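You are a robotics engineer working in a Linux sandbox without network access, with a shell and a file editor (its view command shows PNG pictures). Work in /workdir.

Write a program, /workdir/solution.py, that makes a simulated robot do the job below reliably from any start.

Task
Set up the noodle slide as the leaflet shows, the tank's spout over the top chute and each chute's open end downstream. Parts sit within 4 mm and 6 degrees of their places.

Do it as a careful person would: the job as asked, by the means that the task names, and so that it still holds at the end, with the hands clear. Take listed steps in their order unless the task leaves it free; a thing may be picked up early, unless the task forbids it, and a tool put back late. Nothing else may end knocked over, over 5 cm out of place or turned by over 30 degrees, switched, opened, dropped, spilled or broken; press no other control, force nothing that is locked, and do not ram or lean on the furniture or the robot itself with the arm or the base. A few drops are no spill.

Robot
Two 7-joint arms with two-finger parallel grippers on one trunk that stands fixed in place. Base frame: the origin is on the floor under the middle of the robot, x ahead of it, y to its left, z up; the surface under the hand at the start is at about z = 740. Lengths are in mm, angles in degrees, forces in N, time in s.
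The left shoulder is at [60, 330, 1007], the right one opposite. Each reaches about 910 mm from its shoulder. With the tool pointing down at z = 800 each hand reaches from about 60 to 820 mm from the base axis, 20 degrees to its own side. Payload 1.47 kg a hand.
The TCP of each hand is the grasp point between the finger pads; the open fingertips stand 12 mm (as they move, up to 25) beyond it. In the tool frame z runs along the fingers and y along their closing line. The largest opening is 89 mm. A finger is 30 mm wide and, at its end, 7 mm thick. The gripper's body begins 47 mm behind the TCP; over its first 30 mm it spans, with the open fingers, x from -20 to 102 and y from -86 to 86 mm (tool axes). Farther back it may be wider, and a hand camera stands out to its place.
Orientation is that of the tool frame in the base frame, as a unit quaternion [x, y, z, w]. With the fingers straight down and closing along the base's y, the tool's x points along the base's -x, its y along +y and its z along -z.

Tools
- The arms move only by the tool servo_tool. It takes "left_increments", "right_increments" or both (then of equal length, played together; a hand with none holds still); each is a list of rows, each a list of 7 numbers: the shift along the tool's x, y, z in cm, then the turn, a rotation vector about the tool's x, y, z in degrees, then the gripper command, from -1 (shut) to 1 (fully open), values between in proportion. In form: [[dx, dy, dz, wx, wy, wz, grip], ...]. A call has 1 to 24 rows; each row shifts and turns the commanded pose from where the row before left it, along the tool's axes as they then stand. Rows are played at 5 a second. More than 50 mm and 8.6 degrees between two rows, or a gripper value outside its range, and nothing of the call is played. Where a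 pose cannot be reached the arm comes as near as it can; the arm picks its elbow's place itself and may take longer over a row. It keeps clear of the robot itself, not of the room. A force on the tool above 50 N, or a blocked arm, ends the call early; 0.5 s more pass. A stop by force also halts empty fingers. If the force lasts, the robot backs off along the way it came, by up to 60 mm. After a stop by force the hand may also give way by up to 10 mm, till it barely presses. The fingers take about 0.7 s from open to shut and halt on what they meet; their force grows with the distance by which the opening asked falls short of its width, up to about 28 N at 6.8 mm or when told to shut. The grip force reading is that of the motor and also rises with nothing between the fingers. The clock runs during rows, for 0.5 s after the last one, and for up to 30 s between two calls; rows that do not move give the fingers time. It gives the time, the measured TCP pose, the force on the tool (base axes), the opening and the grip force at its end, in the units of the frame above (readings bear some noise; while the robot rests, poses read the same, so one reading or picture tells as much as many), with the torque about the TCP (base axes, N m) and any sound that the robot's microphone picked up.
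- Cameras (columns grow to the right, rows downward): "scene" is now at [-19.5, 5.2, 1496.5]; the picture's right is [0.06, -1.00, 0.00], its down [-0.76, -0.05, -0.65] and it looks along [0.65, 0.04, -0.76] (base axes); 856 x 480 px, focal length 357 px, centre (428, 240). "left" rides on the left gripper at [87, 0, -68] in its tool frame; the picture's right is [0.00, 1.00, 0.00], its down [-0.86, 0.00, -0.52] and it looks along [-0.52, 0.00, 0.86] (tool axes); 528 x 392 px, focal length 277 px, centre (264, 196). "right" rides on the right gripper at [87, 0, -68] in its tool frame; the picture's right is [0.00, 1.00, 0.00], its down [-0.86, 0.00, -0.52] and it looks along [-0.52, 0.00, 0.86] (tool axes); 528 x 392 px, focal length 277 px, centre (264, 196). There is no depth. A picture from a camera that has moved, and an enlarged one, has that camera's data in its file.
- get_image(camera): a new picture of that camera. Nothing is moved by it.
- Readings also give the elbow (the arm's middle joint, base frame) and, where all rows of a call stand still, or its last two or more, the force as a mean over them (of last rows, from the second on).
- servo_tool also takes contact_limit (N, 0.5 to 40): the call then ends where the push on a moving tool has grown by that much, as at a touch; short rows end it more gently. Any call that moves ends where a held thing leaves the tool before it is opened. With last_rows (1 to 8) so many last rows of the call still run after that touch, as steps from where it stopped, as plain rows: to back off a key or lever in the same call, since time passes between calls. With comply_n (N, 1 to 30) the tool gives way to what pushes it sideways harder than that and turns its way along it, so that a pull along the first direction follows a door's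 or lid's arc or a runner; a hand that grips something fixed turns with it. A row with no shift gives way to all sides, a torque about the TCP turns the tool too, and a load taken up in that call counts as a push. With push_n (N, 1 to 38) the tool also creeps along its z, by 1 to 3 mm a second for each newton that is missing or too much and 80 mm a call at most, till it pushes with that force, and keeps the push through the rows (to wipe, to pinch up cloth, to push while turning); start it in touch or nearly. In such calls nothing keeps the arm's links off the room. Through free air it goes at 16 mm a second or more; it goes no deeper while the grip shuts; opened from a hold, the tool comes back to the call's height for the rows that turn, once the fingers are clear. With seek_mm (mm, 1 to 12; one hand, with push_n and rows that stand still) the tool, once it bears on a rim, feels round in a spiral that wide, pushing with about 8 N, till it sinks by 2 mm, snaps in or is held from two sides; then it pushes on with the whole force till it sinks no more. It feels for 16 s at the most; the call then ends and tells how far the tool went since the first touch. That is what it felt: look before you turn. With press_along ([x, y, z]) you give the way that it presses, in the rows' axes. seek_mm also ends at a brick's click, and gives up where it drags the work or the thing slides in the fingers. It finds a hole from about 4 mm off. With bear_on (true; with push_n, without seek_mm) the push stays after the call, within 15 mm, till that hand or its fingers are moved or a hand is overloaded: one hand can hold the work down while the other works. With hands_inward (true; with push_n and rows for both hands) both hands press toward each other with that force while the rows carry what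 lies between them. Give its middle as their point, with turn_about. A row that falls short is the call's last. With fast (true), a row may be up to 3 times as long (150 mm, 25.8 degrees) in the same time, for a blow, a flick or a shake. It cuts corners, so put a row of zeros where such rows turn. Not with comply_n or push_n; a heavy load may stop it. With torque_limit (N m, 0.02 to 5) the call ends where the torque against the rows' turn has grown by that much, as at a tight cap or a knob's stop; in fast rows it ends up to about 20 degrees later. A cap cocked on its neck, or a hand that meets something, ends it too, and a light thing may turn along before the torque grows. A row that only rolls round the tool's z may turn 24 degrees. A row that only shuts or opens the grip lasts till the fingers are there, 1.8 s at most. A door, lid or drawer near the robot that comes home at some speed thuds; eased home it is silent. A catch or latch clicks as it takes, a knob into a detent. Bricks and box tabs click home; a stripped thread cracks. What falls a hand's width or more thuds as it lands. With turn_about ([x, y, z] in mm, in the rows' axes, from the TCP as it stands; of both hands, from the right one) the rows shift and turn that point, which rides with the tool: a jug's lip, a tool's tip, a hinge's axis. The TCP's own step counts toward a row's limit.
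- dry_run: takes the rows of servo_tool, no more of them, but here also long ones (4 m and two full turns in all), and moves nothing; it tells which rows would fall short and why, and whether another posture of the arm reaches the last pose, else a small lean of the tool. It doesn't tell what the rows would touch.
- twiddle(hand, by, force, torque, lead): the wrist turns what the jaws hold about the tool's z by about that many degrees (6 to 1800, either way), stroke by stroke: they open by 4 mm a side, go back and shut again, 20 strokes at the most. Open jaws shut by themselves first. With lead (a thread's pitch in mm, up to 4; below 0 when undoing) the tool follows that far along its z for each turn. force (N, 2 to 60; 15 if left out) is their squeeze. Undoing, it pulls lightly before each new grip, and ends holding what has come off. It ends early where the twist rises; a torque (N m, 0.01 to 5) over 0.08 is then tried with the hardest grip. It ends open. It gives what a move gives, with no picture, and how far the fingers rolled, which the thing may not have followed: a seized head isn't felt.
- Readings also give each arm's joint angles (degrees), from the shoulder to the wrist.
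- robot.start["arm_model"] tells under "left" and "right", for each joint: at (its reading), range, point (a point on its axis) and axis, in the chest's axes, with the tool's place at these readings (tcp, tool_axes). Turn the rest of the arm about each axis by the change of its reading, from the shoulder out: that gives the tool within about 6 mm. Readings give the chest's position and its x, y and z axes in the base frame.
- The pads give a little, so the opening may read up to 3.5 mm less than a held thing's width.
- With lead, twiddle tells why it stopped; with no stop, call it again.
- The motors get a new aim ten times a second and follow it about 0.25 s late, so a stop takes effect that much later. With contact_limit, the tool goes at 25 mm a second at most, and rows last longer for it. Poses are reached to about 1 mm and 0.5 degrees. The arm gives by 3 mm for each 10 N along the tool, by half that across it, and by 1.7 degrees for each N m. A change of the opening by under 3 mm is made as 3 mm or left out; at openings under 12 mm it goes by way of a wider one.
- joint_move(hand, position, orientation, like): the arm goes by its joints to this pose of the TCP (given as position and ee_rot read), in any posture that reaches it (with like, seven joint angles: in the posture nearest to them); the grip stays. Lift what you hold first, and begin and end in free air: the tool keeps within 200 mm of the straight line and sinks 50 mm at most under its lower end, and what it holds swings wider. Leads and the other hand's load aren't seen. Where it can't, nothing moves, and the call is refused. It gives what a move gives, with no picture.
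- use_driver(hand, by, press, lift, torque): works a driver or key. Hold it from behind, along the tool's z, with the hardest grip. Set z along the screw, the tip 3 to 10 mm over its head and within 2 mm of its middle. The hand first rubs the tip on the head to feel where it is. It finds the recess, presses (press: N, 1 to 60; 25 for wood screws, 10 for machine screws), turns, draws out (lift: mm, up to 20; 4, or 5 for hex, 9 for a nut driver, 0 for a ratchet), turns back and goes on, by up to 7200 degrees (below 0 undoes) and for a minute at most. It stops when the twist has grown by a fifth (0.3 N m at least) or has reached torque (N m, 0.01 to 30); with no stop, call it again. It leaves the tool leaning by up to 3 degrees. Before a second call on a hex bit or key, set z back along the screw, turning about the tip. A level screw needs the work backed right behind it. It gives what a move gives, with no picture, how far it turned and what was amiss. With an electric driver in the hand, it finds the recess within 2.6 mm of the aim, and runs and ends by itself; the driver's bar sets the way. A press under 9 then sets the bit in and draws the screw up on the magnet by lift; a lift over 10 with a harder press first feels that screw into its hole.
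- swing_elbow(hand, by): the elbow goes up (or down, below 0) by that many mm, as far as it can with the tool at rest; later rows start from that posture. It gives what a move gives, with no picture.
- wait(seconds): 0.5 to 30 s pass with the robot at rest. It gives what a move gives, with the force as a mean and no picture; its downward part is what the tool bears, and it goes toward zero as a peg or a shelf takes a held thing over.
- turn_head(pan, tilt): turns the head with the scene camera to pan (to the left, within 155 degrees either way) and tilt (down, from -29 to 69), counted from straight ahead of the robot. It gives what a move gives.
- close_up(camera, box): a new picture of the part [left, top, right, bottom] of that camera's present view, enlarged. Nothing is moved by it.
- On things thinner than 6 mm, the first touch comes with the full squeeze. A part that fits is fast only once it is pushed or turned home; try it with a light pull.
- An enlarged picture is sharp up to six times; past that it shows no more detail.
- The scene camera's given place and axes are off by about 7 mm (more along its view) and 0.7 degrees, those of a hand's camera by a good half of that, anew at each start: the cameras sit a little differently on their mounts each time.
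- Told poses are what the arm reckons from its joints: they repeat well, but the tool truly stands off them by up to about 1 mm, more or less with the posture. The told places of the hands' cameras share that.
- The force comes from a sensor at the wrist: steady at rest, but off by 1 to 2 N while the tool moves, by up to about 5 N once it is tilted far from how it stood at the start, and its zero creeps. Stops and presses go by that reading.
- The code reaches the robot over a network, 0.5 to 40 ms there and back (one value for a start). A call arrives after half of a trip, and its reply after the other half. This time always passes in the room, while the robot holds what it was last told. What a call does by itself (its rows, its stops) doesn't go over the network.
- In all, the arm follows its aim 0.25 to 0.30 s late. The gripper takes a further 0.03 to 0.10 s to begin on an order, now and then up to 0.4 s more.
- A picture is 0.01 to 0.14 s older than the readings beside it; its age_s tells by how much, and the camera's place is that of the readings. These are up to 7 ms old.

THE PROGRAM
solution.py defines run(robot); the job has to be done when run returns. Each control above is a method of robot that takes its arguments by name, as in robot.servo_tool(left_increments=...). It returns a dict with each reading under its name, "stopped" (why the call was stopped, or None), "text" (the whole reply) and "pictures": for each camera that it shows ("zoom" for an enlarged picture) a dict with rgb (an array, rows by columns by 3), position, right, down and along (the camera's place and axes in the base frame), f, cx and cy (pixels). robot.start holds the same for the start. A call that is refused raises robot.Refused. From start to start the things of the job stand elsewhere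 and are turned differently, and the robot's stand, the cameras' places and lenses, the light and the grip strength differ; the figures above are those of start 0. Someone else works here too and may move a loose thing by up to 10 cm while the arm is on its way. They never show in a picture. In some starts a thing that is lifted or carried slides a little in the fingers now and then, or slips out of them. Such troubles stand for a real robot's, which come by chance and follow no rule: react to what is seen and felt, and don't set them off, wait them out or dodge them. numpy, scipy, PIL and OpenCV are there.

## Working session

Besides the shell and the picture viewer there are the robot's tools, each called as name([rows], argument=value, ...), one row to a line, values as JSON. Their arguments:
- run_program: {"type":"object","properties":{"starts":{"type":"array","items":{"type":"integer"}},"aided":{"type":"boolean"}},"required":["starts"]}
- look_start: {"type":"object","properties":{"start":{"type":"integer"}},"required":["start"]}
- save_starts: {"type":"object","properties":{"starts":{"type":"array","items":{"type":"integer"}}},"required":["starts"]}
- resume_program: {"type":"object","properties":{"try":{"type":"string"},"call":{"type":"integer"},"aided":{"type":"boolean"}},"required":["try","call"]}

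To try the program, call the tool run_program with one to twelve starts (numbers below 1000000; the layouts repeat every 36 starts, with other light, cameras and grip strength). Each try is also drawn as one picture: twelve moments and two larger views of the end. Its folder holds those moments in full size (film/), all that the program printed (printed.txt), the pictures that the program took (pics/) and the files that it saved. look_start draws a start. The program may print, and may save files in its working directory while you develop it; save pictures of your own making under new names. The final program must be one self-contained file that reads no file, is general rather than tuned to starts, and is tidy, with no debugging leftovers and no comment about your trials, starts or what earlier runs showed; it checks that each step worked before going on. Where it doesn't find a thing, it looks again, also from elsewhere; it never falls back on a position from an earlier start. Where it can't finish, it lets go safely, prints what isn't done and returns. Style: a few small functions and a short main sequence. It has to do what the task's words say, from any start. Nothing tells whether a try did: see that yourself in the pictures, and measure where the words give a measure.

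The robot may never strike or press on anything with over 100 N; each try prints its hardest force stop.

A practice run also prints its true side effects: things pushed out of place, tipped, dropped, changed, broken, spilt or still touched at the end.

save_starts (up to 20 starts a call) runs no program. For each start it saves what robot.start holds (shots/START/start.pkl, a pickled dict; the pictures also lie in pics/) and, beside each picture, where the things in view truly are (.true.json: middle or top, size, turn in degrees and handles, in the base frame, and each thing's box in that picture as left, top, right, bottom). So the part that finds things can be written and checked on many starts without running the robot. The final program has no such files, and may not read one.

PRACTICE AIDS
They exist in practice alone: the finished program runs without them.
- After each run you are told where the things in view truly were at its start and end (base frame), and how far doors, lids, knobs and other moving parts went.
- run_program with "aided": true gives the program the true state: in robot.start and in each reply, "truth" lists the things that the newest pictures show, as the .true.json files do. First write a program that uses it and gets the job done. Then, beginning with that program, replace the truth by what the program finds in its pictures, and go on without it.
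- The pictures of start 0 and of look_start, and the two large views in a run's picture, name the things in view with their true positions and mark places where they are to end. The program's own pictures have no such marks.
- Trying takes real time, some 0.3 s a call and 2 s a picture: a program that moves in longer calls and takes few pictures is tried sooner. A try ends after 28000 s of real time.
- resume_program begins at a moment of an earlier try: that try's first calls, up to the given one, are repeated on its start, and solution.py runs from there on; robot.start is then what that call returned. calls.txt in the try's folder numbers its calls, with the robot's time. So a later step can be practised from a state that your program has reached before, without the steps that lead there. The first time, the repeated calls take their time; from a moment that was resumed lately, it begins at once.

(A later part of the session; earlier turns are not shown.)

```bash
cd /workdir; ls; ls dev runs; wc -l dev/p*.py solution.py; cat dev/mk.sh; cat dev/p1*.py dev/p2*.py
```

```text
dev
pics
runs
shots
solution.py
start0
dev:
D.npy
base0.py
cal0.npy
devlog.py
ed.py
ex1.py
ex2.py
ex3.py
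ex4.py
ex5.py
fv.py
g1.py
g2.py
g3.py
g4.py
g5.py
g6.py
kin0.py
mk.sh
mont.py
moved.py
o1.txt
o2.txt
ov.py
p1_shapes.py
p2_vision.py
p3_arm.py
p4_plan.py
p5_bench.py
p6_job.py
pecks.py
q1.py
slides.py
t1.py
t10.py
t11.py
t12.py
t13.py
t14.py
t15.py
t16.py
t17.py
t18.py
t19.py
t2.py
t20.py
t21.py
t3.py
t4.py
t5.py
t6.py
t7.py
t8.py
t9.py
things0.pkl
things1.pkl
things2.pkl
things3.pkl
things4.pkl
things5.pkl
things6.pkl
things7.pkl
things8.pkl
things9.pkl
tl.py
tr.sh
vis0.py

runs:
002_start1
003_start0
004_start0
005_start0
006_start0
008_start0
008_start1
008_start2
008_start3
008_start4
008_start5
008_start6
008_start7
008_start8
008_start9
009_start0
009_start4
010_start0
010_start1
010_start2
010_start3
010_start4
010_start5
011_start0
011_start1
011_start2
011_start3
011_start5
011_start7
012_start0
012_start10
012_start11
012_start12
012_start13
012_start2
012_start3
012_start4
012_start6
012_start7
012_start8
012_start9
   353 dev/p1_shapes.py
   245 dev/p2_vision.py
   215 dev/p3_arm.py
   103 dev/p4_plan.py
   224 dev/p5_bench.py
   235 dev/p6_job.py
     9 dev/pecks.py
  1444 solution.py
  2828 total
cd /workdir/dev; cat p[0-9]_*.py $1 > ../solution.py; python3 -c "
import os;os.chdir('/tmp');exec(open('/workdir/solution.py').read())"
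"""Sets up the bamboo noodle slide as its leaflet shows.

Every thing has a small model: solids, sharp edges and coloured spots. The models are found in
the pictures, kept clear of while moving, and measured in the fingers before they are set down.
Lengths are in mm and angles in degrees; a pose is a 4 x 4 matrix in the base frame.
"""
from contextlib import suppress
from dataclasses import dataclass, field
from functools import cached_property
from itertools import chain, islice, pairwise, product

import cv2
import numpy as np
from numpy.linalg import inv, norm
from scipy.spatial.transform import Rotation

TABLE = 740.0


# ---------------------------------------------------------------- poses

def frame(at=(0, 0, 0), yaw=0, pitch=0, roll=0):
    pose = np.eye(4)
    for axis, angle in ((2, yaw), (1, pitch), (0, roll)):
        if angle:
            pose[:3, :3] = pose[:3, :3] @ cv2.Rodrigues(np.eye(3)[axis] * np.radians(angle))[0]
    pose[:3, 3] = at
    return pose


def nudge(six):
    """The pose made of a shift and a rotation vector."""
    pose = frame(six[:3])
    pose[:3, :3] = cv2.Rodrigues(np.radians(np.asarray(six[3:], float)))[0]
    return pose


def as_six(pose):
    return np.r_[pose[:3, 3], Rotation.from_matrix(pose[:3, :3]).as_rotvec(degrees=True)]


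def apply(pose, points):
    return np.asarray(points, float) @ pose[:3, :3].T + pose[:3, 3]


def apply_all(poses, points):
    return np.asarray(points) @ poses[:, :3, :3].transpose(0, 2, 1) + poses[:, None, :3, 3]


def unit(vectors):
    return vectors / (norm(vectors, axis=-1, keepdims=True) + 1e-9)


def raised(pose, by):
    return frame((0, 0, by)) @ pose


def heading(vector):
    return np.degrees(np.arctan2(vector[1], vector[0]))


def wrap(angle):
    return (angle + 180) % 360 - 180


def angle_between(a, b):
    return np.degrees(np.arccos(np.clip(a @ b / norm(a) / norm(b), -1, 1)))


def tilt(pose):
    return angle_between(pose[:3, 2], np.eye(3)[2])


# ---------------------------------------------------------------- solids

@dataclass
class Solid:
    """A box with these half sizes or, if round, a tube: (outer radius, bore radius, half height)."""
    pose: np.ndarray
    half: tuple
    round: bool = False

    def skin(self):
        """Points all over the surface."""
        a, b, h = self.half
        steps = [np.linspace(-s, s, 2 + int(s / 7)) for s in (a, b, h)]
        if self.round:
            around = np.linspace(0, 2 * np.pi, 8 + int(a / 3), endpoint=False)
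            rings = [(a, z) for z in steps[2]] + [(r, -h) for r in np.arange(b, a, 15)]
            return apply(self.pose, [(r * np.cos(t), r * np.sin(t), z) for r, z in rings for t in around])
        grid = np.array(list(product(*steps)))
        return apply(self.pose, grid[(abs(grid) > np.array(self.half) - 0.01).any(1)])


def tube(radius, low, high, bore=0):
    return Solid(frame((0, 0, (low + high) / 2)), (radius, bore, (high - low) / 2), True)


def box(length, width, low, high, x=0, base=np.eye(4)):
    return Solid(base @ frame((x, 0, (low + high) / 2)), (length / 2, width / 2, (high - low) / 2))


class Room:
    """The solids of some things, for asking what is near and what is hidden."""

    def __init__(self, things):
        placed = [(thing.pose @ s.pose, s) for thing in things for s in thing.kind.solids]
        self.into = np.array([inv(pose) for pose, _ in placed], np.float32).reshape(-1, 4, 4)
        self.half = np.array([s.half for _, s in placed], np.float32).reshape(-1, 1, 3)
        self.round = np.array([s.round for _, s in placed], bool).reshape(-1, 1)

    def local(self, points):
        points = np.asarray(points, np.float32).reshape(-1, 3)
        return points @ self.into[:, :3, :3].transpose(0, 2, 1) + self.into[:, None, :3, 3]

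    def distance(self, points, table=True):
        """From each point to the nearest solid or the table; below zero inside."""
        p, half = self.local(points), self.half
        rho = np.hypot(p[..., 0], p[..., 1])
        x = np.where(self.round, rho, abs(p[..., 0])) - half[..., 0]
        y = np.where(self.round, np.where(half[..., 1] > 0, half[..., 1] - rho, -99), abs(p[..., 1]) - half[..., 1])
        z = abs(p[..., 2]) - half[..., 2]
        outside = np.sqrt(sum(np.maximum(d, 0) ** 2 for d in (x, y, z)))
        nearest = (outside + np.minimum(np.maximum(np.maximum(x, y), z), 0)).min(0, initial=999)
        return np.minimum(nearest, np.asarray(points)[..., 2].ravel() - TABLE) if table else nearest

    def hides(self, points, eye):
        """Which points a solid hides from the eye."""
        p = self.local(points).astype(float)
        way = self.local(eye) - p + 1e-6
        way /= norm(way, axis=2, keepdims=True)
        ends = np.sort([(s * (self.half - 0.7) - p) / way for s in (-1, 1)], axis=0)

        def through_circle(radius):
            a, b = (way[..., :2] ** 2).sum(2) + 1e-12, (way[..., :2] * p[..., :2]).sum(2)
            root = np.sqrt(np.maximum(b * b - a * ((p[..., :2] ** 2).sum(2) - radius ** 2), 0))
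            return np.array([(-b - root) / a, (-b + root) / a])

        side = np.where(self.round, through_circle(self.half[..., 0] - 0.7),
                        [ends[0, ..., :2].max(2), ends[1, ..., :2].min(2)])
        enter = np.maximum(np.maximum(side[0], ends[0, ..., 2]), 0)
        leave = np.minimum(np.minimum(side[1], ends[1, ..., 2]), norm(np.asarray(points) - eye, axis=1))
        bore = through_circle(self.half[..., 1] * self.round)
        hollow = np.maximum(np.minimum(leave, bore[1]) - np.maximum(enter, bore[0]), 0)
        return (leave - enter - hollow > 1.5).any(0)


# ---------------------------------------------------------------- what the things look like

# A colour's ranges of log(red / green), log(blue / green) and brightness.
COLOURS = {
    "green": ((-0.7, -0.15), (-1.5, -0.4), (15, 140)),
    "white": ((-0.08, 0.06), (-0.24, 0.06), (135, 255)),
    "wood": ((0.06, 0.32), (-0.42, -0.1), (90, 245)),
    "yellow": ((0.02, 0.26), (-1.4, -0.42), (55, 230)),
    "red": ((0.6, 2.5), (-1.0, 0.1), (20, 170)),
    "blue": ((-1.5, -0.05), (0.22, 1.8), (3, 110)),
    "dark": ((-0.3, 0.6), (-1.1, 0.1), (0, 34)),
}
# Mixes of red, green and blue that are higher on the inner side of an edge.
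BRIGHT, CREAM = np.array([0.33, 0.33, 0.33]), np.array([0.2, 0.1, 0.7])
GREEN, RED, YELLOW = np.array([-0.8, 1.4, -0.6]), np.array([1.0, -1.0, 0]), np.array([0.3, 0.7, -1.0])
STRAW, WARM, ROSY = np.array([0.2, 1.0, -0.7]), np.array([1.0, 0, -0.7]), np.array([1.2, -0.9, 0])


def circle(radius, z, mix, inward=(-1, 0), at=(0, 0), n=24):
    """Edge rows (point, tangent, way to the inner side, mix); inward is (radial, axial)."""
    angle = (np.arange(n) + 0.5) * 2 * np.pi / n
    out, up = np.c_[np.cos(angle), np.sin(angle), np.zeros(n)], np.eye(3)[2]
    return np.c_[(*at, z) + radius * out, np.cross(up, out), inward[0] * out + inward[1] * up, np.tile(mix, (n, 1))]


def line(start, end, inward, mix, n=12):
    along = np.subtract(end, start, dtype=float)
    points = start + along * (np.arange(n)[:, None] + 0.5) / n
    return np.c_[points, np.tile([*along / norm(along), *inward, *mix], (n, 1))]


def rectangle(length, width, z, mix, n=12):
    a, b = length / 2, width / 2
    return [edge for s in (-1, 1) for edge in (line((-a, s * b, z), (a, s * b, z), (0, -s, 0), mix, n),
                                               line((s * a, -b, z), (s * a, b, z), (-s, 0, 0), mix, n))]


def spots(colour, points, normals=(0, 0, 1)):
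    """Spot rows (point, normal, colour's number)."""
    points = np.array(points, float)
    return np.c_[points, np.broadcast_to(normals, points.shape), np.full(len(points), list(COLOURS).index(colour))]


def ring(colour, radius, z, at=(0, 0), n=8):
    return spots(colour, circle(radius, z, BRIGHT, at=at, n=n)[:, :3])


def belt(colour, radius, heights, n=10):
    rows = np.vstack([circle(radius, z, BRIGHT, n=n) for z in heights])
    return spots(colour, rows[:, :3], -rows[:, 6:9])


def moved(rows, pose, vectors):
    """Rows whose point and following vectors are carried by a pose."""
    rows = np.vstack(rows)
    rows[:, :3] = apply(pose, rows[:, :3])
    for i in range(3, 3 + 3 * vectors, 3):
        rows[:, i:i + 3] = rows[:, i:i + 3] @ pose[:3, :3].T
    return rows


@dataclass(eq=False)
class Kind:
    """A thing's model; its origin is the middle of its foot."""
    name: str
    solids: list
    spots: list
    edges: list  # the plain ones, by which it is looked for
    fine_edges: list = field(default_factory=list)
    rods: list = field(default_factory=list)  # round rods: the radius, and edge rows along the middle
    period: float = 0  # the turn after which it looks the same; 0 if round
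    rounded: bool = False  # its edges show only against what lies behind them

    def __post_init__(self):
        self.spots, self.edges = np.vstack(self.spots), np.vstack(self.edges)
        self.skin = np.vstack([solid.skin() for solid in self.solids])
        self.height = self.skin[:, 2].max()
        self.radius = norm(self.skin[:, :2], axis=1).max()

    @cached_property
    def room(self):
        return Room([Thing(self, np.eye(4))])

    def outline(self, eye, fine=True):
        """The edges, with both sides of each rod as this eye sees them."""
        edges = [self.edges, *self.fine_edges * fine]
        for (radius, rows), side in product(self.rods, (-1, 1)):
            if fine or radius > 4:
                middle, along = rows[:, :3], rows[:, 3:6]
                across = np.cross(along, eye - middle)
                near = np.minimum(radius / (norm(across, axis=1, keepdims=True) + 1e-9), 1)
                out = np.cross(unit(across), along) * near + side * unit(across) * np.sqrt(1 - near ** 2)
                edges.append(np.c_[middle + radius * out, along, -out, rows[:, 9:]])
        edges = np.vstack(edges)
        return edges[((edges[:, :3] - eye) * edges[:, 6:9]).sum(1) < 0] if self.rounded else edges


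def rod(radius, start, end, mix, n=12):
    return radius, line(start, end, (0, 0, 0), mix, n)


PEG = 10.0


def post_kind(name, length, band):
    marks = [ring("white", 8, length), belt(band, 12, [length - 12], 24),
             belt("green", 12, np.r_[length - 4.5, length - 20, np.linspace(30, length - 32, 4)])]
    fine = [circle(12, z, GREEN, (0, way), n=n) for z, way, n in ((0.5, 1, 36), (length - 15.4, -1, 24), (length - 8, 1, 24))]
    rods = [rod(12, (0, 0, 0), (0, 0, length - 18), GREEN, 8 + length // 12), (0.9, circle(12, length / 2 + 0.4, CREAM))]
    return Kind(name, [tube(12, 0, length), tube(5, length, length + PEG)], marks, [circle(12, length, CREAM)], fine, rods)


def chute_kind(name, length, foot):
    """The open end is toward +x; the trough's rim falls by four degrees that way."""
    rim, end = frame((0, 0, 44.6), pitch=4), length / 2
    arc = moved([circle(22, 0, CREAM, n=24)], frame((end, 0, 0), pitch=90), 2)
    edges = [line((-end + 2, -16, 0), (-end + 2, 16, 0), (1, 0, 0), BRIGHT, 8),
             line((-end + 6.2, -15, 0), (-end + 6.2, 15, 0), (-1, 0, 0), BRIGHT, 8)]
    for s in (-1, 1):
        edges += [line((-end, s * 22, 0), (end, s * 22, 0), (0, -s, 0), CREAM, 24),
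                  line((end, s * 19, 0), (end, s * 21, 0), (-1, 0, 0), CREAM, 2),
                  line((-end, s * 19, 0), (-end, s * 21, 0), (1, 0, 0), CREAM, 2)]
    inner = [line((-end + 10, s * 18, 0), (end, s * 18, 0), (0, s, 0), BRIGHT, 12) for s in (-1, 1)]
    marks = [spots("white", list(product(np.linspace(-end + 4, end - 22, 7), (-19.5, 19.5), [0])))]
    solids = [box(length, 44, -12, 0, base=rim), box(length, 30, -21, -12, base=rim)]
    return Kind(name, solids + [box(24, 36, 0, 25, x) for x in (-foot, foot)], [moved(marks, rim, 1)],
                [moved(edges, rim, 2)], [moved([*inner, arc[arc[:, 2] < -6]], rim, 2)], period=360)


def tank_kind():
    """The spout is toward +x."""
    spout = Solid(frame((42, 0, 26.1), pitch=96), (4.5, 0, 18), True)
    marks = [ring("white", 24, 70), belt("green", 26, (8, 35, 60)), spots("yellow", [(x, 0, 34 - x / 10) for x in range(34, 60, 3)])]
    return Kind("tank", [tube(26, 0, 70), spout], marks, [circle(26, 70, CREAM)],
                [circle(26, 0, GREEN, (0, 1)), circle(22, 70, CREAM, (1, 0))],
                [rod(26, (0, 0, 0), (0, 0, 70), GREEN, 10), rod(4.5, (34, 0, 27), (60, 0, 24.2), YELLOW)], 360)


HOLES = [("black", -150, 62), ("red", -60, 62), ("red", 80, 62), ("yellow", 135, 53), ("yellow", 135, -17),
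         ("white", 110, -62), ("white", -30, -62)]
BOARD_TOP = 24.0
PAIL_RING, CUP_RINGS = (-118, -48), [(-18, 2), (56, 2)]


def board_kind():
    mixes = {"black": -BRIGHT, "red": RED, "yellow": YELLOW, "white": CREAM}
    marks = [spots("wood", list(product(np.linspace(-178, 178, 5), (-102, 98), [BOARD_TOP])))]
    marks += [ring(c.replace("black", "dark"), 15, BOARD_TOP, at, 4) for c, *at in HOLES]
    rings = [circle(17.5, BOARD_TOP, mixes[c], at=at) for c, *at in HOLES]
    rings += [circle(12.6, BOARD_TOP, BRIGHT, (1, 0), at) for c, *at in HOLES if c in ("yellow", "white")]
    rods = [(2.55, circle(r, BOARD_TOP + 1.8, -BRIGHT, at=at, n=int(r))) for r, at in [(51.1, PAIL_RING), *product([26.4], CUP_RINGS)]]
    return Kind("board", [box(380, 220, 0, BOARD_TOP)], marks, rectangle(380, 220, BOARD_TOP, BRIGHT, 30), rings, rods, 360)


def leaflet_kind():
    """It leans back, toward +x, on its stand."""
    sheet = frame((76, 0, 134), pitch=-60)
    margin = [(x, y, 0) for x, y in product(np.linspace(-146, 146, 5), np.linspace(-206, 206, 6))
              if abs(x) > 140 or abs(y) > 200]
< truncated lines 436-445 >
... 45, CREAM, (1, 0), n=36)])
STRAINER = Kind("strainer", [tube(55, 26, 38, 38), tube(42, 8, 26, 36), tube(30, 0, 8)], [ring("yellow", 47, 40, n=16)],
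                [circle(55, 38, STRAW, n=48), circle(39.5, 40, STRAW, (1, 0), n=24)], [circle(55, 27.5, STRAW, (0, 1), n=48)],
                rounded=True)
CUP = Kind("cup", [tube(27.5, 25, 50, 25), tube(24.5, 0, 25)], [ring("blue", 26.5, 50), belt("blue", 26, (22, 38))],
           [circle(25.2, 50, WARM, n=36)])
LID = Kind("lid", [tube(27, 7, 12), tube(21, 0, 7), tube(8, 12, 28)], [ring("wood", 22, 12, n=12), belt("dark", 8, [18])],
           [circle(26.8, 11.8, ROSY, n=36), circle(26.8, 7.3, ROSY, (0, 1), n=36)], [circle(8, 12, -BRIGHT, (0, 1), n=16)],
           rounded=True)
POSTS = {"white": post_kind("short post", 78, "white"), "yellow": post_kind("medium post", 122, "yellow"),
         "red": post_kind("long post", 166, "red"), "black": post_kind("longest post", 208, "dark")}
LONG_CHUTE, SHORT_CHUTE = chute_kind("long chute", 250, 70), chute_kind("short chute", 160, 35)


@dataclass(eq=False)
class Thing:
    kind: Kind
    pose: np.ndarray
    support: float = 0.0  # the share of its edges in sight that were found
    in_sight: int = 0  # how many of its edges were in sight
    colours: list = field(default_factory=list)
    shift: np.ndarray = None  # from where the first picture's camera was thought to be to where it was

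    @property
    def middle(self):
        return apply(self.pose, (0, 0, self.kind.height / 2))

    @property
    def likeness(self):
        """From 0 to 1; how well what was in sight fits."""
        return self.support * (0.6 + 0.4 * min(np.mean(self.colours or [1]) / 0.6, 1))

    @property
    def certainty(self):
        """From 0 to 1; high only if the edges and all colours were seen."""
        unseen = len(set(self.kind.spots[:, 6])) - len(self.colours)
        colours = np.minimum(np.array(self.colours) / 0.7, 1)
        return self.support * min(self.in_sight / 24, 1) * colours.prod() * 0.4 ** unseen


# ---------------------------------------------------------------- pictures

class View:
    """One picture, its camera's pose and the spheres of the robot that may stand in its way."""

    def __init__(self, picture, camera, balls=np.zeros((0, 4))):
        self.camera, self.balls = camera, balls
        self.focal, self.centre = picture["f"], np.array([picture["cx"], picture["cy"]]) - 0.5
        self.told = frame(picture["position"])
        self.told[:3, :3] = Rotation.from_matrix(np.c_[picture["right"], picture["down"], picture["along"]]).as_matrix()
        rgb = picture["rgb"].astype(np.float32)
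        self.rgb = cv2.GaussianBlur(rgb * camera.gains ** (1 - (rgb / 255) ** 2), (0, 0), 0.8)
        self.shift = np.eye(4)
        self.size = np.array(self.rgb.shape[1::-1])
        self.light = 1.0  # less where the hand shades the thing of interest

    @cached_property
    def likeness(self):
        return colour_likeness(self.rgb, self.light)

    @property
    def pose(self):
        return self.shift @ self.told @ self.camera.error

    def project(self, points, pose=None):
        pose = self.pose if pose is None else pose
        local = (points - pose[:3, 3].astype(points.dtype)) @ pose[:3, :3].astype(points.dtype)
        return local[..., :2] * (self.focal / np.maximum(local[..., 2:], 1)) + self.centre.astype(points.dtype)

    def pixels(self, points):
        """The row and column of each point, and whether it lies in the picture."""
        uv = self.project(points)
        inside = (uv[..., 0] > 3) & (uv[..., 1] > 3) & (uv[..., 0] < self.size[0] - 4) & (uv[..., 1] < self.size[1] - 4)
        uv = ((uv + 0.5) * inside[..., None]).astype(np.int32)
        return uv[..., 1], uv[..., 0], inside

    def shows(self, points, room):
        """Which points lie in the picture with neither a thing nor the robot before them."""
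        eye, shown = self.pose[:3, 3], self.pixels(points)[2]
        if shown.any():
            points, balls = points[shown], self.balls[norm(self.balls[:, :3] - eye, axis=1) > self.balls[:, 3] + 15]
            to_ball = balls[:, None, :3] - points
            along = (to_ball * unit(eye - points)).sum(2)
            behind_robot = ((along > 0) & ((to_ball ** 2).sum(2) - along ** 2 < balls[:, 3:] ** 2)).any(0)
            shown[shown] = ~behind_robot & ~room.hides(points, eye)
        return shown


@dataclass(eq=False)
class Camera:
    name: str
    slack: tuple  # how far one of its pictures may be shifted and turned from where it is told to be
    gains: np.ndarray = field(default_factory=lambda: np.ones(3, np.float32))
    error: np.ndarray = field(default_factory=lambda: np.eye(4))

    def balance(self, picture):
        """Sets the colour gains so that the table is grey."""
        view = View(picture, self)
        table = np.array(list(product(range(350, 900, 10), range(-600, 700, 10), [TABLE])))
        rows, columns, inside = view.pixels(table)
        colours = view.rgb[rows[inside], columns[inside]] + 1
        grey = colours[(colours.max(1) < 1.5 * colours.min(1)) & (colours.mean(1) > 25) & (colours.mean(1) < 140)]
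        if len(grey) > 100:
            self.gains = self.gains / np.median(grey / grey.mean(1, keepdims=True), axis=0)


def colour_likeness(rgb, light):
    """For each of the COLOURS, how well each pixel fits it, from 0 to 1."""
    logs = np.log(rgb + 4)
    features = logs[..., 0] - logs[..., 1], logs[..., 2] - logs[..., 1], np.log(rgb.mean(2) + 4)
    maps = []
    for red, blue, (dimmest, brightest) in COLOURS.values():
        ranges = red, blue, np.log([dimmest * light + 4, brightest + 4]).tolist()
        miss = sum(np.maximum(np.maximum(low - f, f - high), 0) / slack
                   for f, (low, high), slack in zip(features, ranges, (0.12, 0.2, 0.5)))
        maps.append(np.maximum(1 - miss, 0))
    return np.array(maps)


# ---------------------------------------------------------------- finding things

def grid(half_x, half_y, step, at=(0, 0, 0)):
    xs, ys = (np.arange(-(half // step), half // step + 1) * step for half in (half_x, half_y))
    return np.array(list(product(xs, ys, [0])), np.float32) + np.float32(at)


def thinned(rows, count):
    return rows[np.linspace(0, len(rows) - 1, min(count, len(rows))).astype(int)].astype(np.float32)


def colour_score(view, marks, shifts):
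    """For each shift of the spots, the share of those facing the camera that have their colour."""
    rows, columns, inside = view.pixels(marks[:, :3] + shifts[:, None])
    seen = inside & (unit(view.pose[:3, 3] - shifts) @ marks[:, 3:6].T > 0.2)
    hits = view.likeness[marks[:, 6].astype(int), rows, columns] * seen
    return hits.sum(1) / np.maximum(seen.sum(1), max(len(marks) / 10, 3))


def edge_score(view, edges, shifts, gap):
    """For each shift of the edges, how much their two sides differ as they should."""
    (r0, c0, seen), (r1, c1, also) = (view.pixels(edges[:, :3] + s * edges[:, 6:9] + shifts[:, None]) for s in (gap, -gap))
    step = ((view.rgb[r0, c0] - view.rgb[r1, c1]) * edges[:, 9:]).sum(2)
    return (np.clip(step / 30, -0.5, 1) * (seen & also)).sum(1) / np.maximum((seen & also).sum(1), len(edges) * 0.6)


def guesses(view, kind, turns, shifts, count, known=(), gap=5):
    """The poses, each one of the turns at one of the shifts, that fit the picture best; no two alike."""
    span = 1 + int(min(2 * kind.radius, 60) * view.focal / (view.pose[2, 3] - TABLE))
    coloured = cv2.dilate(view.likeness[np.bincount(kind.spots[:, 6].astype(int)).argmax()], np.ones((span, span)))
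    rows, columns, inside = view.pixels(shifts + np.float32(Thing(kind, turns[0]).middle))
    shifts, found = shifts[inside & (coloured[rows, columns] > 0.5)], [np.zeros((0, 5))]
    for number, turn in enumerate(turns if len(shifts) else []):
        eye = apply(inv(turn), view.pose[:3, 3] - shifts.mean(0))
        marks, edges = moved([kind.spots], turn, 1), kind.outline(eye, fine=False)
        edges = moved([edges[~kind.room.hides(edges[:, :3], eye)]], turn, 2)
        colours = colour_score(view, thinned(marks, 12 if len(shifts) * len(turns) > 50000 else 40), shifts)
        near = shifts[colours > 0.45]
        scores = colours[colours > 0.45] / 2 + edge_score(view, thinned(edges, 24 if gap > 4 else 70), near, gap)
        found.append(np.c_[scores, near, np.full(len(near), number)][scores > 0.55])
    found, ways, room, chosen = np.vstack(found), np.array([turn[:3, :3] for turn in turns]), Room(known), []
    while len(found) and len(chosen) < count:
        best = found[found[:, 0].argmax()]
        pose = frame(best[1:4]) @ turns[int(best[4])]
        if view.shows(apply(pose, kind.edges[:, :3]), room).mean() > 0.4:
            chosen.append(pose)
        turned = abs(ways - pose[:3, :3]).max((1, 2))[found[:, 4].astype(int)] > 0.7
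        found = found[turned | (norm(found[:, 1:4] - best[1:4], axis=1) > max(20, kind.radius / 3))]
    return chosen


@dataclass
class Match:
    """The edges of a thing that one picture shows, and where it shows them."""
    view: View
    thing: Thing
    edges: np.ndarray
    found: np.ndarray = None
    at: np.ndarray = None
    normals: np.ndarray = None
    scale: np.ndarray = None
    fits: np.ndarray = None

    def search(self, pose, camera_pose, reach):
        """Looks across each edge, as far as reach (mm), for the steepest step of its colour mix."""
        view, points = self.view, apply(pose, self.edges[:, :3])
        uv = view.project(points, camera_pose)
        along, inward = (view.project(points + self.edges[:, i:i + 3] @ pose[:3, :3].T, camera_pose) - uv for i in (3, 6))
        normals = unit(along[:, ::-1] * (-1, 1))
        self.normals = normals * np.sign((normals * inward).sum(1, keepdims=True))
        self.scale = view.focal / norm(points - camera_pose[:3, 3], axis=1)
        span = max(reach * np.median(self.scale), 2)
        offsets = np.arange(-span - 1.5, span + 1.6, 0.5)
        tracks = [np.float32((uv + aside * along)[:, None] + offsets[:, None] * self.normals[:, None]) for aside in (-1.2, 0, 1.2)]
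        colours = np.mean([cv2.remap(view.rgb, track, None, cv2.INTER_LINEAR, borderMode=cv2.BORDER_REPLICATE) for track in tracks], axis=0)
        profile = (colours * self.edges[:, None, 9:]).sum(2)
        slope = profile[:, 4:] - profile[:, :-4]
        before, here, after = slope[:, :-2], slope[:, 1:-1], slope[:, 2:]
        peaks = np.sqrt(np.maximum(here, 0)) * (here >= before) * (here > after) * np.exp(-(offsets[3:-3] / span) ** 2)
        k = np.arange(len(uv)), peaks.argmax(1)
        fine = 0.25 * (before[k] - after[k]) / np.minimum(before[k] - 2 * here[k] + after[k], -1e-6)
        self.found = (peaks[k] > 0) & (here[k] > 3 + colours.mean((1, 2)) / 40)
        self.at = uv + (offsets[3:-3][k[1]] + np.clip(fine, -0.5, 0.5))[:, None] * self.normals

    def misses(self, pose, camera_pose, glare):
        """In pixels; bright parts look larger than they are by the glare."""
        off = self.view.project(apply(pose, self.edges[:, :3]), camera_pose) - self.at
        return (off * self.normals).sum(1) - glare * np.sign(self.edges[:, 9:].sum(1).round(1))


def matches_for(views, thing, others):
    room, matches = Room([thing, *others]), []
    for view in views:
        edges = thing.kind.outline(apply(inv(thing.pose), view.pose[:3, 3]))
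        edges = edges[view.shows(apply(thing.pose, edges[:, :3]), room)]
        if len(edges) >= 6:
            matches.append(Match(view, thing, edges))
    return matches


def solve(matches, place, freedom, reaches):
    """Fits numbers x, each free by about its freedom; place(x, match) gives the thing's and the camera's pose."""
    freedom = np.r_[freedom, 0.4]
    x, free = np.zeros(len(freedom)), np.flatnonzero(freedom)

    def misses(y):
        return np.concatenate([m.misses(*place(y, m), y[-1]) for m in matches])

    for reach in reaches:
        for match in matches:
            match.search(*place(x, match), reach)
        found, scale = (np.concatenate([getattr(m, name) for m in matches]) for name in ("found", "scale"))
        miss = misses(x)
        slopes = np.array([(misses(x + 0.01 * np.eye(len(x))[i]) - miss) / 0.01 for i in free]).T
        noise, step = np.hypot(0.6, 0.2 * scale), np.zeros(len(free))
        for _ in range(4):
            weight = found / noise ** 2 / (1 + ((miss + slopes @ step) / np.maximum(reach * scale / 3, noise)) ** 2) ** 2
            step = -np.linalg.solve(slopes.T @ (slopes * weight[:, None]) + np.diag(freedom[free] ** -2.0),
                                    slopes.T @ (weight * miss) + x[free] / freedom[free] ** 2)
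        x[free] += step
    for m in matches:
        m.fits = m.found & (abs(m.misses(*place(x, m), x[-1])) < 0.6 + 0.6 * m.scale)
    return x[:-1]


def refit(views, thing, others, freedom, reaches=(10, 6, 3, 2, 1.2), axes=None, anchors=()):
    """The thing fitted to its edges, with how well the pictures bear it out.

    It may shift along and turn about the given axes: by default the base's, through its middle.
    The anchors are things that stand firm and by which the pictures are set right."""
    middle = frame(thing.middle)
    axes = middle if axes is None else axes
    own, local, back = matches_for(views, thing, others), inv(axes) @ thing.pose, inv(middle)
    if not own:
        return Thing(thing.kind, thing.pose, shift=np.eye(4))
    firm = [m for anchor in anchors for m in matches_for(views, anchor, [t for t in (thing, *others) if t is not anchor])]
    cameras = list(dict.fromkeys(view.camera for view in views))

    def shift(x, camera):
        return middle @ nudge(x[6 + 6 * cameras.index(camera):][:6]) @ back

    def fitted_pose(x):
        return shift(x, cameras[0]) @ axes @ nudge(x[:6]) @ local

    def place(x, match):
        return fitted_pose(x) if match.thing is thing else match.thing.pose, shift(x, match.view.camera) @ match.view.pose

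    loose = bool(firm) or len({m.view.camera for m in own}) > 1
    x = solve(own + firm, place, np.r_[freedom, np.ravel([camera.slack for camera in cameras]) * loose], reaches)
    fits = np.concatenate([m.fits for m in own])
    fitted = Thing(thing.kind, fitted_pose(x), fits.mean(), len(fits), shift=shift(x, cameras[0]))
    fitted.colours = colours_seen(views, fitted, others)
    return fitted


def colours_seen(views, thing, others):
    """For each of the thing's colours that is in sight, how well its spots have it."""
    marks, room, seen = moved([thing.kind.spots], thing.pose, 1), Room([thing, *others]), {}
    for view in views:
        rows, columns, _ = view.pixels(marks[:, :3])
        facing = (marks[:, 3:6] * unit(view.pose[:3, 3] - marks[:, :3])).sum(1) > 0.25
        for i in np.flatnonzero(view.shows(marks[:, :3], room) & facing):
            seen.setdefault(marks[i, 6], []).append(view.likeness[int(marks[i, 6]), rows[i], columns[i]])
    return [np.mean(values) for values in seen.values() if len(values) > 2]
```

```bash
cd /workdir; sed -n 275,292p dev/p1_shapes.py; cat dev/p3*.py dev/p4*.py
```

```text
def tank_kind():
    """The spout is toward +x."""
    spout = Solid(frame((42, 0, 26.1), pitch=96), (4.5, 0, 18), True)
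    marks = [ring("white", 24, 70), belt("green", 26, (8, 35, 60)), spots("yellow", [(x, 0, 34 - x / 10) for x in range(34, 60, 3)])]
    return Kind("tank", [tube(26, 0, 70), spout], marks, [circle(26, 70, CREAM)],
                [circle(26, 0, GREEN, (0, 1)), circle(22, 70, CREAM, (1, 0))],
                [rod(26, (0, 0, 0), (0, 0, 70), GREEN, 10), rod(4.5, (34, 0, 27), (60, 0, 24.2), YELLOW)], 360)


HOLES = [("black", -150, 62), ("red", -60, 62), ("red", 80, 62), ("yellow", 135, 53), ("yellow", 135, -17),
         ("white", 110, -62), ("white", -30, -62)]
BOARD_TOP = 24.0
PAIL_RING, CUP_RINGS = (-118, -48), [(-18, 2), (56, 2)]


def board_kind():


# ---------------------------------------------------------------- the arms

UPPER_ARM, FOREARM, WRIST_BACK, WRIST_ASIDE, WIDEST = 297.7, 351.2, 247.0, 76.0, 89.0
HOVER = 70.0


class Trouble(Exception):
    """A step did not go as planned."""


def tool(at, yaw=0, pitch=0, roll=0):
    """Fingers down and the camera toward yaw; pitch swings the fingers toward the camera's side."""
    return frame(at, yaw, -pitch, 180 + roll)


def fingertip(opening):
    """How far the fingers reach beyond the TCP."""
    return np.sqrt(55 ** 2 - (opening / 2 - 9) ** 2) - 29.9


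def hand_balls(opening, tip):
    """Spheres (x, y, z, radius) that make up the hand, in the tool's frame."""
    finger = [(x, 3.5, -3.5, 3.5) for x in (-12.5, -6, 0, 6, 12.5)]
    finger += [(x, 6.5, z, 6.5) for x, z in product((-9.5, 0, 9.5), (-14, -24, -34))]
    finger += [(x, y, z, 12) for x in (-6, 6) for y, z in ((12, -46), (20, -60), (29, -74))]
    finger = np.add(finger, (0, opening / 2, tip, 0))
    body = [(0, y, -67, 20) for y in (-32, -16, 0, 16, 32)] + [(0, y, z, 38) for y in (-14, 14) for z in (-100, -130)]
    body += [(0, 0, z, 48) for z in (-170, -205, -240)] + [(90, 0, -78, 26), (68, 0, -115, 20), (48, 0, -148, 22)]
    return np.vstack([finger, finger * (1, -1, 1, 1), body])


class Arm:
    def __init__(self, robot, side):
        self.robot, self.side, self.reply = robot, side, robot.start
        self.sign = 1 if side == "left" else -1
        self.shoulder = np.array([60.0, 330 * self.sign, 1007])
        self.rest = tool((230, 680 * self.sign, 1150), 64 * self.sign)
        self.camera = Camera(side, (1.5, 1.5, 1, 0.2, 0.2, 0.2))
        self.camera.balance(robot.start["pictures"][side])
        self.error = np.eye(4)  # from where the arm tells it is to where it is
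        self.grip = 1.0
        self.load, self.held = None, None  # the thing it has taken, and that thing's pose in the tool's frame

    def reading(self, name):
        return np.array(self.reply[f"{self.side}_{name}"])

    @property
    def pose(self):
        told = frame(self.reading("position"))
        told[:3, :3] = Rotation.from_quat(self.reading("ee_rot")).as_matrix()
        return self.error @ told

    @property
    def opening(self):
        return float(self.reading("gripper_width"))

    @property
    def holding(self):
        return self.grip == -1 and self.opening > 3

    def wrist(self, poses):
        """Where the wrist stands from the shoulder, and the hand's twist from its middle position."""
        x, z = poses[..., :3, 0], poses[..., :3, 2]
        back = poses[..., :3, 3] - WRIST_BACK * z - self.shoulder
        out = unit(back * (1, 1, 0))
        aside = unit(out - z * (out * z).sum(-1, keepdims=True))
        twist = np.arctan2((np.cross(aside, x) * z).sum(-1), (aside * x).sum(-1))
        return back - WRIST_ASIDE * aside, np.degrees(twist)

    def elbow(self, wrist):
        """Where the raised elbow stands from the shoulder."""
        span = np.clip(norm(wrist, axis=-1, keepdims=True), 60, 648)
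        along = (span ** 2 + UPPER_ARM ** 2 - FOREARM ** 2) / (2 * span)
        way = unit(wrist)
        return way * along + unit((0, 0, 1) - way * way[..., 2:]) * np.sqrt(UPPER_ARM ** 2 - along ** 2)

    def strain(self, poses):
        """How awkward each pose is; endless if it is out of reach."""
        wrist, twist = self.wrist(poses)
        span, out = norm(wrist, axis=-1), unit(wrist * (1, 1, 0))
        across = -self.sign * np.degrees(np.arctan2(wrist[..., 1], wrist[..., 0]))
        sideways = abs(np.cross(out, poses[..., :3, 2])[..., 2])
        cost = (0.05 * abs(twist) + 0.4 * np.maximum(abs(twist) - 100, 0) + 15 * sideways + 0.5 * np.maximum(across - 40, 0)
                + 0.3 * np.maximum(span - 600, 0) + 0.3 * np.maximum(200 - span, 0))
        return np.where((span < 642) & (span > 140) & (wrist[..., 0] > 0) & (abs(twist) < 140) & (across < 65), cost, np.inf)

    def balls(self, poses, opening, tip=None):
        """The spheres of the hand and the forearm at each pose."""
        hand = hand_balls(opening, fingertip(opening) if tip is None else tip)
        wrist = self.wrist(poses)[0][:, None]
        forearm = self.shoulder + wrist + (self.elbow(wrist) - wrist) * np.linspace(0, 1, 6)[:, None]
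        centres = np.concatenate([apply_all(poses, hand[:, :3]), forearm], axis=1)
        return np.dstack([centres, np.tile(np.r_[hand[:, 3], [58] * 6], (len(poses), 1))])

    def shadow(self):
        """The spheres of the whole arm as it stands."""
        joints = [self.shoulder + self.wrist(self.pose)[0], self.reading("elbow"), self.shoulder]
        links = [(*point, 85) for a, b in pairwise(joints) for point in np.linspace(a, b, 6)]
        return np.vstack([self.balls(self.pose[None], self.opening)[0], links])

    def clearance(self, poses, room, opening, tip=None):
        balls = self.balls(poses, opening, tip)
        return (room.distance(balls[..., :3]).reshape(balls.shape[:2]) - balls[..., 3]).min(1)

    def polar(self, pose):
        """Bearing, distance and height from the shoulder, then yaw from that bearing, pitch and roll."""
        x, y, z = pose[:3, 3] - self.shoulder
        yaw, pitch, roll = Rotation.from_matrix(pose[:3, :3]).as_euler("ZYX", degrees=True)
        return np.array([heading((x, y)), np.hypot(x, y), z, wrap(yaw - heading((x, y))), -pitch, wrap(roll - 180)])

    def within_reach(self, pose):
        """The pose, drawn in or pushed out as far as the arm needs."""
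        out = unit((pose[:3, 3] - self.shoulder) * (1, 1, 0))
        for _ in range(4):
            span = norm(self.wrist(pose)[0])
            pose = frame(out * (np.clip(span, 140, 643) - span)) @ pose
        return pose

    def sweep(self, start, end):
        """Poses that swing round the shoulder from start to end."""
        a, b = self.polar(start), self.polar(end)
        change = abs(b - a)
        steps = max(norm(change[:3] * (max(a[1], b[1]) / 57, 1, 1)) / 40, norm([b[0] + b[3] - a[0] - a[3], *change[4:]]) / 7.5)
        path = []
        for bearing, distance, height, yaw, pitch, roll in np.linspace(a, b, 2 + int(steps))[1:]:
            at = self.shoulder + apply(frame(yaw=bearing), (distance, 0, height))
            path.append(self.within_reach(tool(at, bearing + yaw, pitch, roll)))
        return path

    def route(self, end, room, load=None, margin=35):
        """The lowest way up, across and down that keeps clear; load is points in the tool's frame."""
        start = self.pose
        for height in np.arange(max(start[2, 3], end[2, 3]), 1300, 20):
            corners = [start, raised(start, height - start[2, 3]), raised(end, height - end[2, 3]), end]
            legs = [self.sweep(a, b) for a, b in pairwise(corners)]
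            across = np.array([legs[0][-1], *legs[1]])
            gap = self.clearance(across, room, self.opening).min()
            if load is not None:
                gap = min(gap, room.distance(apply_all(across, load)).min())
            if gap > margin:
                return legs
        raise Trouble("there is no free way")

    def follow(self, path, step=48.0, **options):
        """Goes straight from pose to pose; tells whether nothing stopped it."""
        rows = []
        for a, b in pairwise([self.pose, *path]):
            change = as_six(inv(a) @ b)
            count = 1 + int(max(norm(change[:3]) / step, norm(change[3:]) / 8.4))
            for here, there in pairwise(nudge(change * i / count) for i in range(count + 1)):
                rows.append([*(as_six(inv(here) @ there) / (10, 10, 10, 1, 1, 1)).tolist(), self.grip])
        for i in range(0, len(rows), 24):
            self.reply = self.robot.servo_tool(**{f"{self.side}_increments": rows[i:i + 24]}, **options)
            if self.reply["stopped"]:
                return False
        return True

    def move(self, path, **options):
        if not self.follow(path, **options):
            raise Trouble(self.reply["stopped"])
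        if norm(self.pose[:3, 3] - path[-1][:3, 3]) > 8:
            raise Trouble(f"the {self.side} arm fell short")

    def travel(self, end, room, load=None, margin=35):
        for leg in self.route(end, room, load, margin):
            if norm(as_six(inv(self.pose) @ leg[-1])) > 2:
                self.move(leg)

    def settle(self, pose):
        """Brings the load to that pose, taking out what error is left after a move."""
        for _ in range(4):
            if norm(as_six(inv(self.pose @ self.held) @ pose) * (1, 1, 0.3, 1, 1, 1)) < 0.5:
                break
            self.move([pose @ inv(self.held)] * 2, step=12)

    def open_to(self, opening):
        self.grip = float(np.clip(2 * opening / WIDEST - 1, -1, 1))
        self.follow([self.pose])

    def rise(self):
        self.follow([self.within_reach(raised(self.pose, height)) for height in (8, 18, 30, 45, HOVER)])

    def unfold(self):
        """Goes from any posture to the rest, with the elbow up and every joint near its middle."""
        if self.pose[2, 3] < 1140:
            self.follow([raised(self.pose, 1180 - self.pose[2, 3])])
        self.reply = self.robot.joint_move(hand=self.side, position=self.rest[:3, 3].tolist(),
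                                           orientation=Rotation.from_matrix(self.rest[:3, :3]).as_quat().tolist(),
                                           like=[-64, -15, 0, 102, 0, 93, 0])

    def park(self, room):
        self.travel(self.rest, room)
        if abs(self.reading("joint angles")[2]) > 20:
            self.unfold()

    def look(self, light=1.0):
        self.reply = self.robot.wait(seconds=0.5)
        picture = self.robot.get_image(camera=self.side)["pictures"][self.side]
        view = View(picture, self.camera, self.balls(self.pose[None], self.opening)[0])
        view.shift, view.light = self.error, light
        return view

    def look_from(self, pose, room):
        """Takes a picture from this pose, raised to well above all things."""
        pose = self.within_reach(raised(pose, max(1040 - pose[2, 3], 0)))
        while self.clearance(pose[None], room, self.opening)[0] < 40:
            pose = self.within_reach(raised(pose, 20))
        self.travel(pose, room)
        return self.look()

    def facing(self, point, yaw=0, pitch=0):
        """A tool pose at the point; yaw counts from the way there."""
        return tool(point, heading(point - self.shoulder) + yaw, pitch)


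# ---------------------------------------------------------------- the leaflet

@dataclass(eq=False)
class Place:
    """Where a part belongs in the board's frame, how far it sinks into its seat, and what it rests on."""
    kind: Kind
    pose: np.ndarray
    sink: float
    on: tuple = ()


def leaflet_steps():
    """The places in the leaflet's order; within a step the order is free."""
    foot = BOARD_TOP - 18
    black, *red, yellow_a, yellow_b, white_a, white_b = (Place(POSTS[c], frame((x, y, foot)), 18) for c, x, y in HOLES)

    def on_posts(kind, posts, yaw):
        shoulder = np.mean([post.pose[:3, 3] for post in posts], axis=0) + (0, 0, posts[0].kind.height - PEG)
        return Place(kind, frame(shoulder, yaw), PEG, posts)

    pail = Place(PAIL, frame((*PAIL_RING, BOARD_TOP)), 5)
    strainer = Place(STRAINER, raised(pail.pose, 19), 26, (pail,))
    cups = [Place(CUP, frame((*at, BOARD_TOP)), 5) for at in CUP_RINGS]
    tank = on_posts(TANK, (black,), 0)
    return [[pail], [strainer], cups, [white_a, white_b, black, yellow_a, yellow_b, *red],
            [on_posts(LONG_CHUTE, (white_a, white_b), 180)], [on_posts(SHORT_CHUTE, (yellow_a, yellow_b), -90)],
            [on_posts(LONG_CHUTE, tuple(red), 0)], [tank], [Place(LID, raised(tank.pose, 63), 7, (tank,))]]


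STEPS = leaflet_steps()
PLACES = [place for step in STEPS for place in step]


# ---------------------------------------------------------------- ways to hold the parts

@dataclass
class Grip:
    """How wide a part is between the pads, how far they open for it, and tool poses in its frame."""
    width: float
    opening: float
    holds: np.ndarray
    costs: np.ndarray


def grip_at(point, width, opening, depth, turns=(0,), rolls=(0,)):
    """The fingers reach past the point by depth or, where there is no room for that, only just."""
    holds, costs = [], []
    for turn, pitch, roll, shallow in product(turns, (0, 12, 25, 38, 55, 70, -15, -30, -45), rolls, (False, True)):
        back = (10 * np.sign(pitch), 0, 6) if shallow else (0, 0, depth)
        holds.append(frame(yaw=turn) @ tool(point, 0, pitch, roll) @ frame(np.add(back, (0, 0, -fingertip(width)))))
        costs.append(0.3 * abs(pitch) + 1.5 * max(abs(pitch) - 30, 0) + 3 * abs(roll) + 40 * shallow)
    return Grip(width, opening, np.array(holds), np.array(costs))


GRIPS = {PAIL: grip_at((0, 47.4, 36), 7, 32, 12), STRAINER: grip_at((0, 46, 33), 19, 42, 11),
         CUP: grip_at((0, 0, 44), 55, 76, 16), LID: grip_at((0, 0, 22), 16, 40, 7.5),
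         TANK: grip_at((0, 0, 56), 52, 72, 18, range(0, 360, 15)),
         **{kind: grip_at((0, 0, 42), 44, 64, 19, (0, 180), (0, -8, 8)) for kind in (LONG_CHUTE, SHORT_CHUTE)},
         **{kind: grip_at((0, 0, kind.height - 25), 24, 42, 18) for kind in POSTS.values()}}


def ways(arm, thing, others, failures=(), held=None):
    """For each hold on the thing, or the one it is held by, the best tool pose to come down to, and its cost."""
    grip = GRIPS[thing.kind]
    holds, costs = (grip.holds, grip.costs) if held is None else (inv(held)[None], [0])
    spins = np.array([frame(yaw=yaw) for yaw in range(0, 1 if thing.kind.period else 360, 15)])
    poses = (thing.pose @ spins @ holds[:, None]).reshape(-1, 4, 4)
    costs = np.maximum(arm.strain(poses), arm.strain(raised(poses, HOVER))) + np.repeat(costs, len(spins)) / 2
    for failed in failures:
        costs += 30 * (abs(poses - failed)[:, :3, :3].max((1, 2)) < 0.3) * (norm(thing.middle - failed[:3, 3]) < 130)
    tried = np.flatnonzero(np.isfinite(costs) & (poses[:, 2, 2] < -0.3))
    near = [other for other in others if norm(other.middle - thing.middle) < other.kind.radius + 450]
    gaps = np.full((2, len(poses)), -1.0)
    for gap, room in zip(gaps, (Room([thing] if held is None else []), Room(near))):
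        gap[tried] = 99
        for lift in (0, 15, 32, 50, HOVER):
            gap[tried] = np.minimum(gap[tried], arm.clearance(raised(poses[tried], lift), room, grip.opening, fingertip(grip.width)))
            tried = tried[gap[tried] > 1]
    costs += 2 * np.maximum(12 - gaps[1], 0) + 10 * np.maximum(5 - gaps[1], 0) + np.where(gaps.min(0) > 1, 0, np.inf)
    best = costs.reshape(-1, len(spins)).argmin(1) + len(spins) * np.arange(len(holds))
    return poses[best], costs[best]


@dataclass
class Move:
    """An arm takes a thing at a tool pose and brings it to a goal, where it sinks so far into its seat."""
    cost: float
    arm: Arm
    thing: Thing
    take: np.ndarray
    goal: np.ndarray
    sink: float


def join(thing, takes, leaves, goal, sink):
    """The cheapest move made of each arm's ways to take the thing and to leave it."""
    moves = []
    for arm in takes:
        costs = takes[arm][1] + leaves[arm][1]
        moves.append(Move(costs.min(), arm, thing, takes[arm][0][costs.argmin()], goal, sink))
    return min(moves, key=lambda move: move.cost)
```

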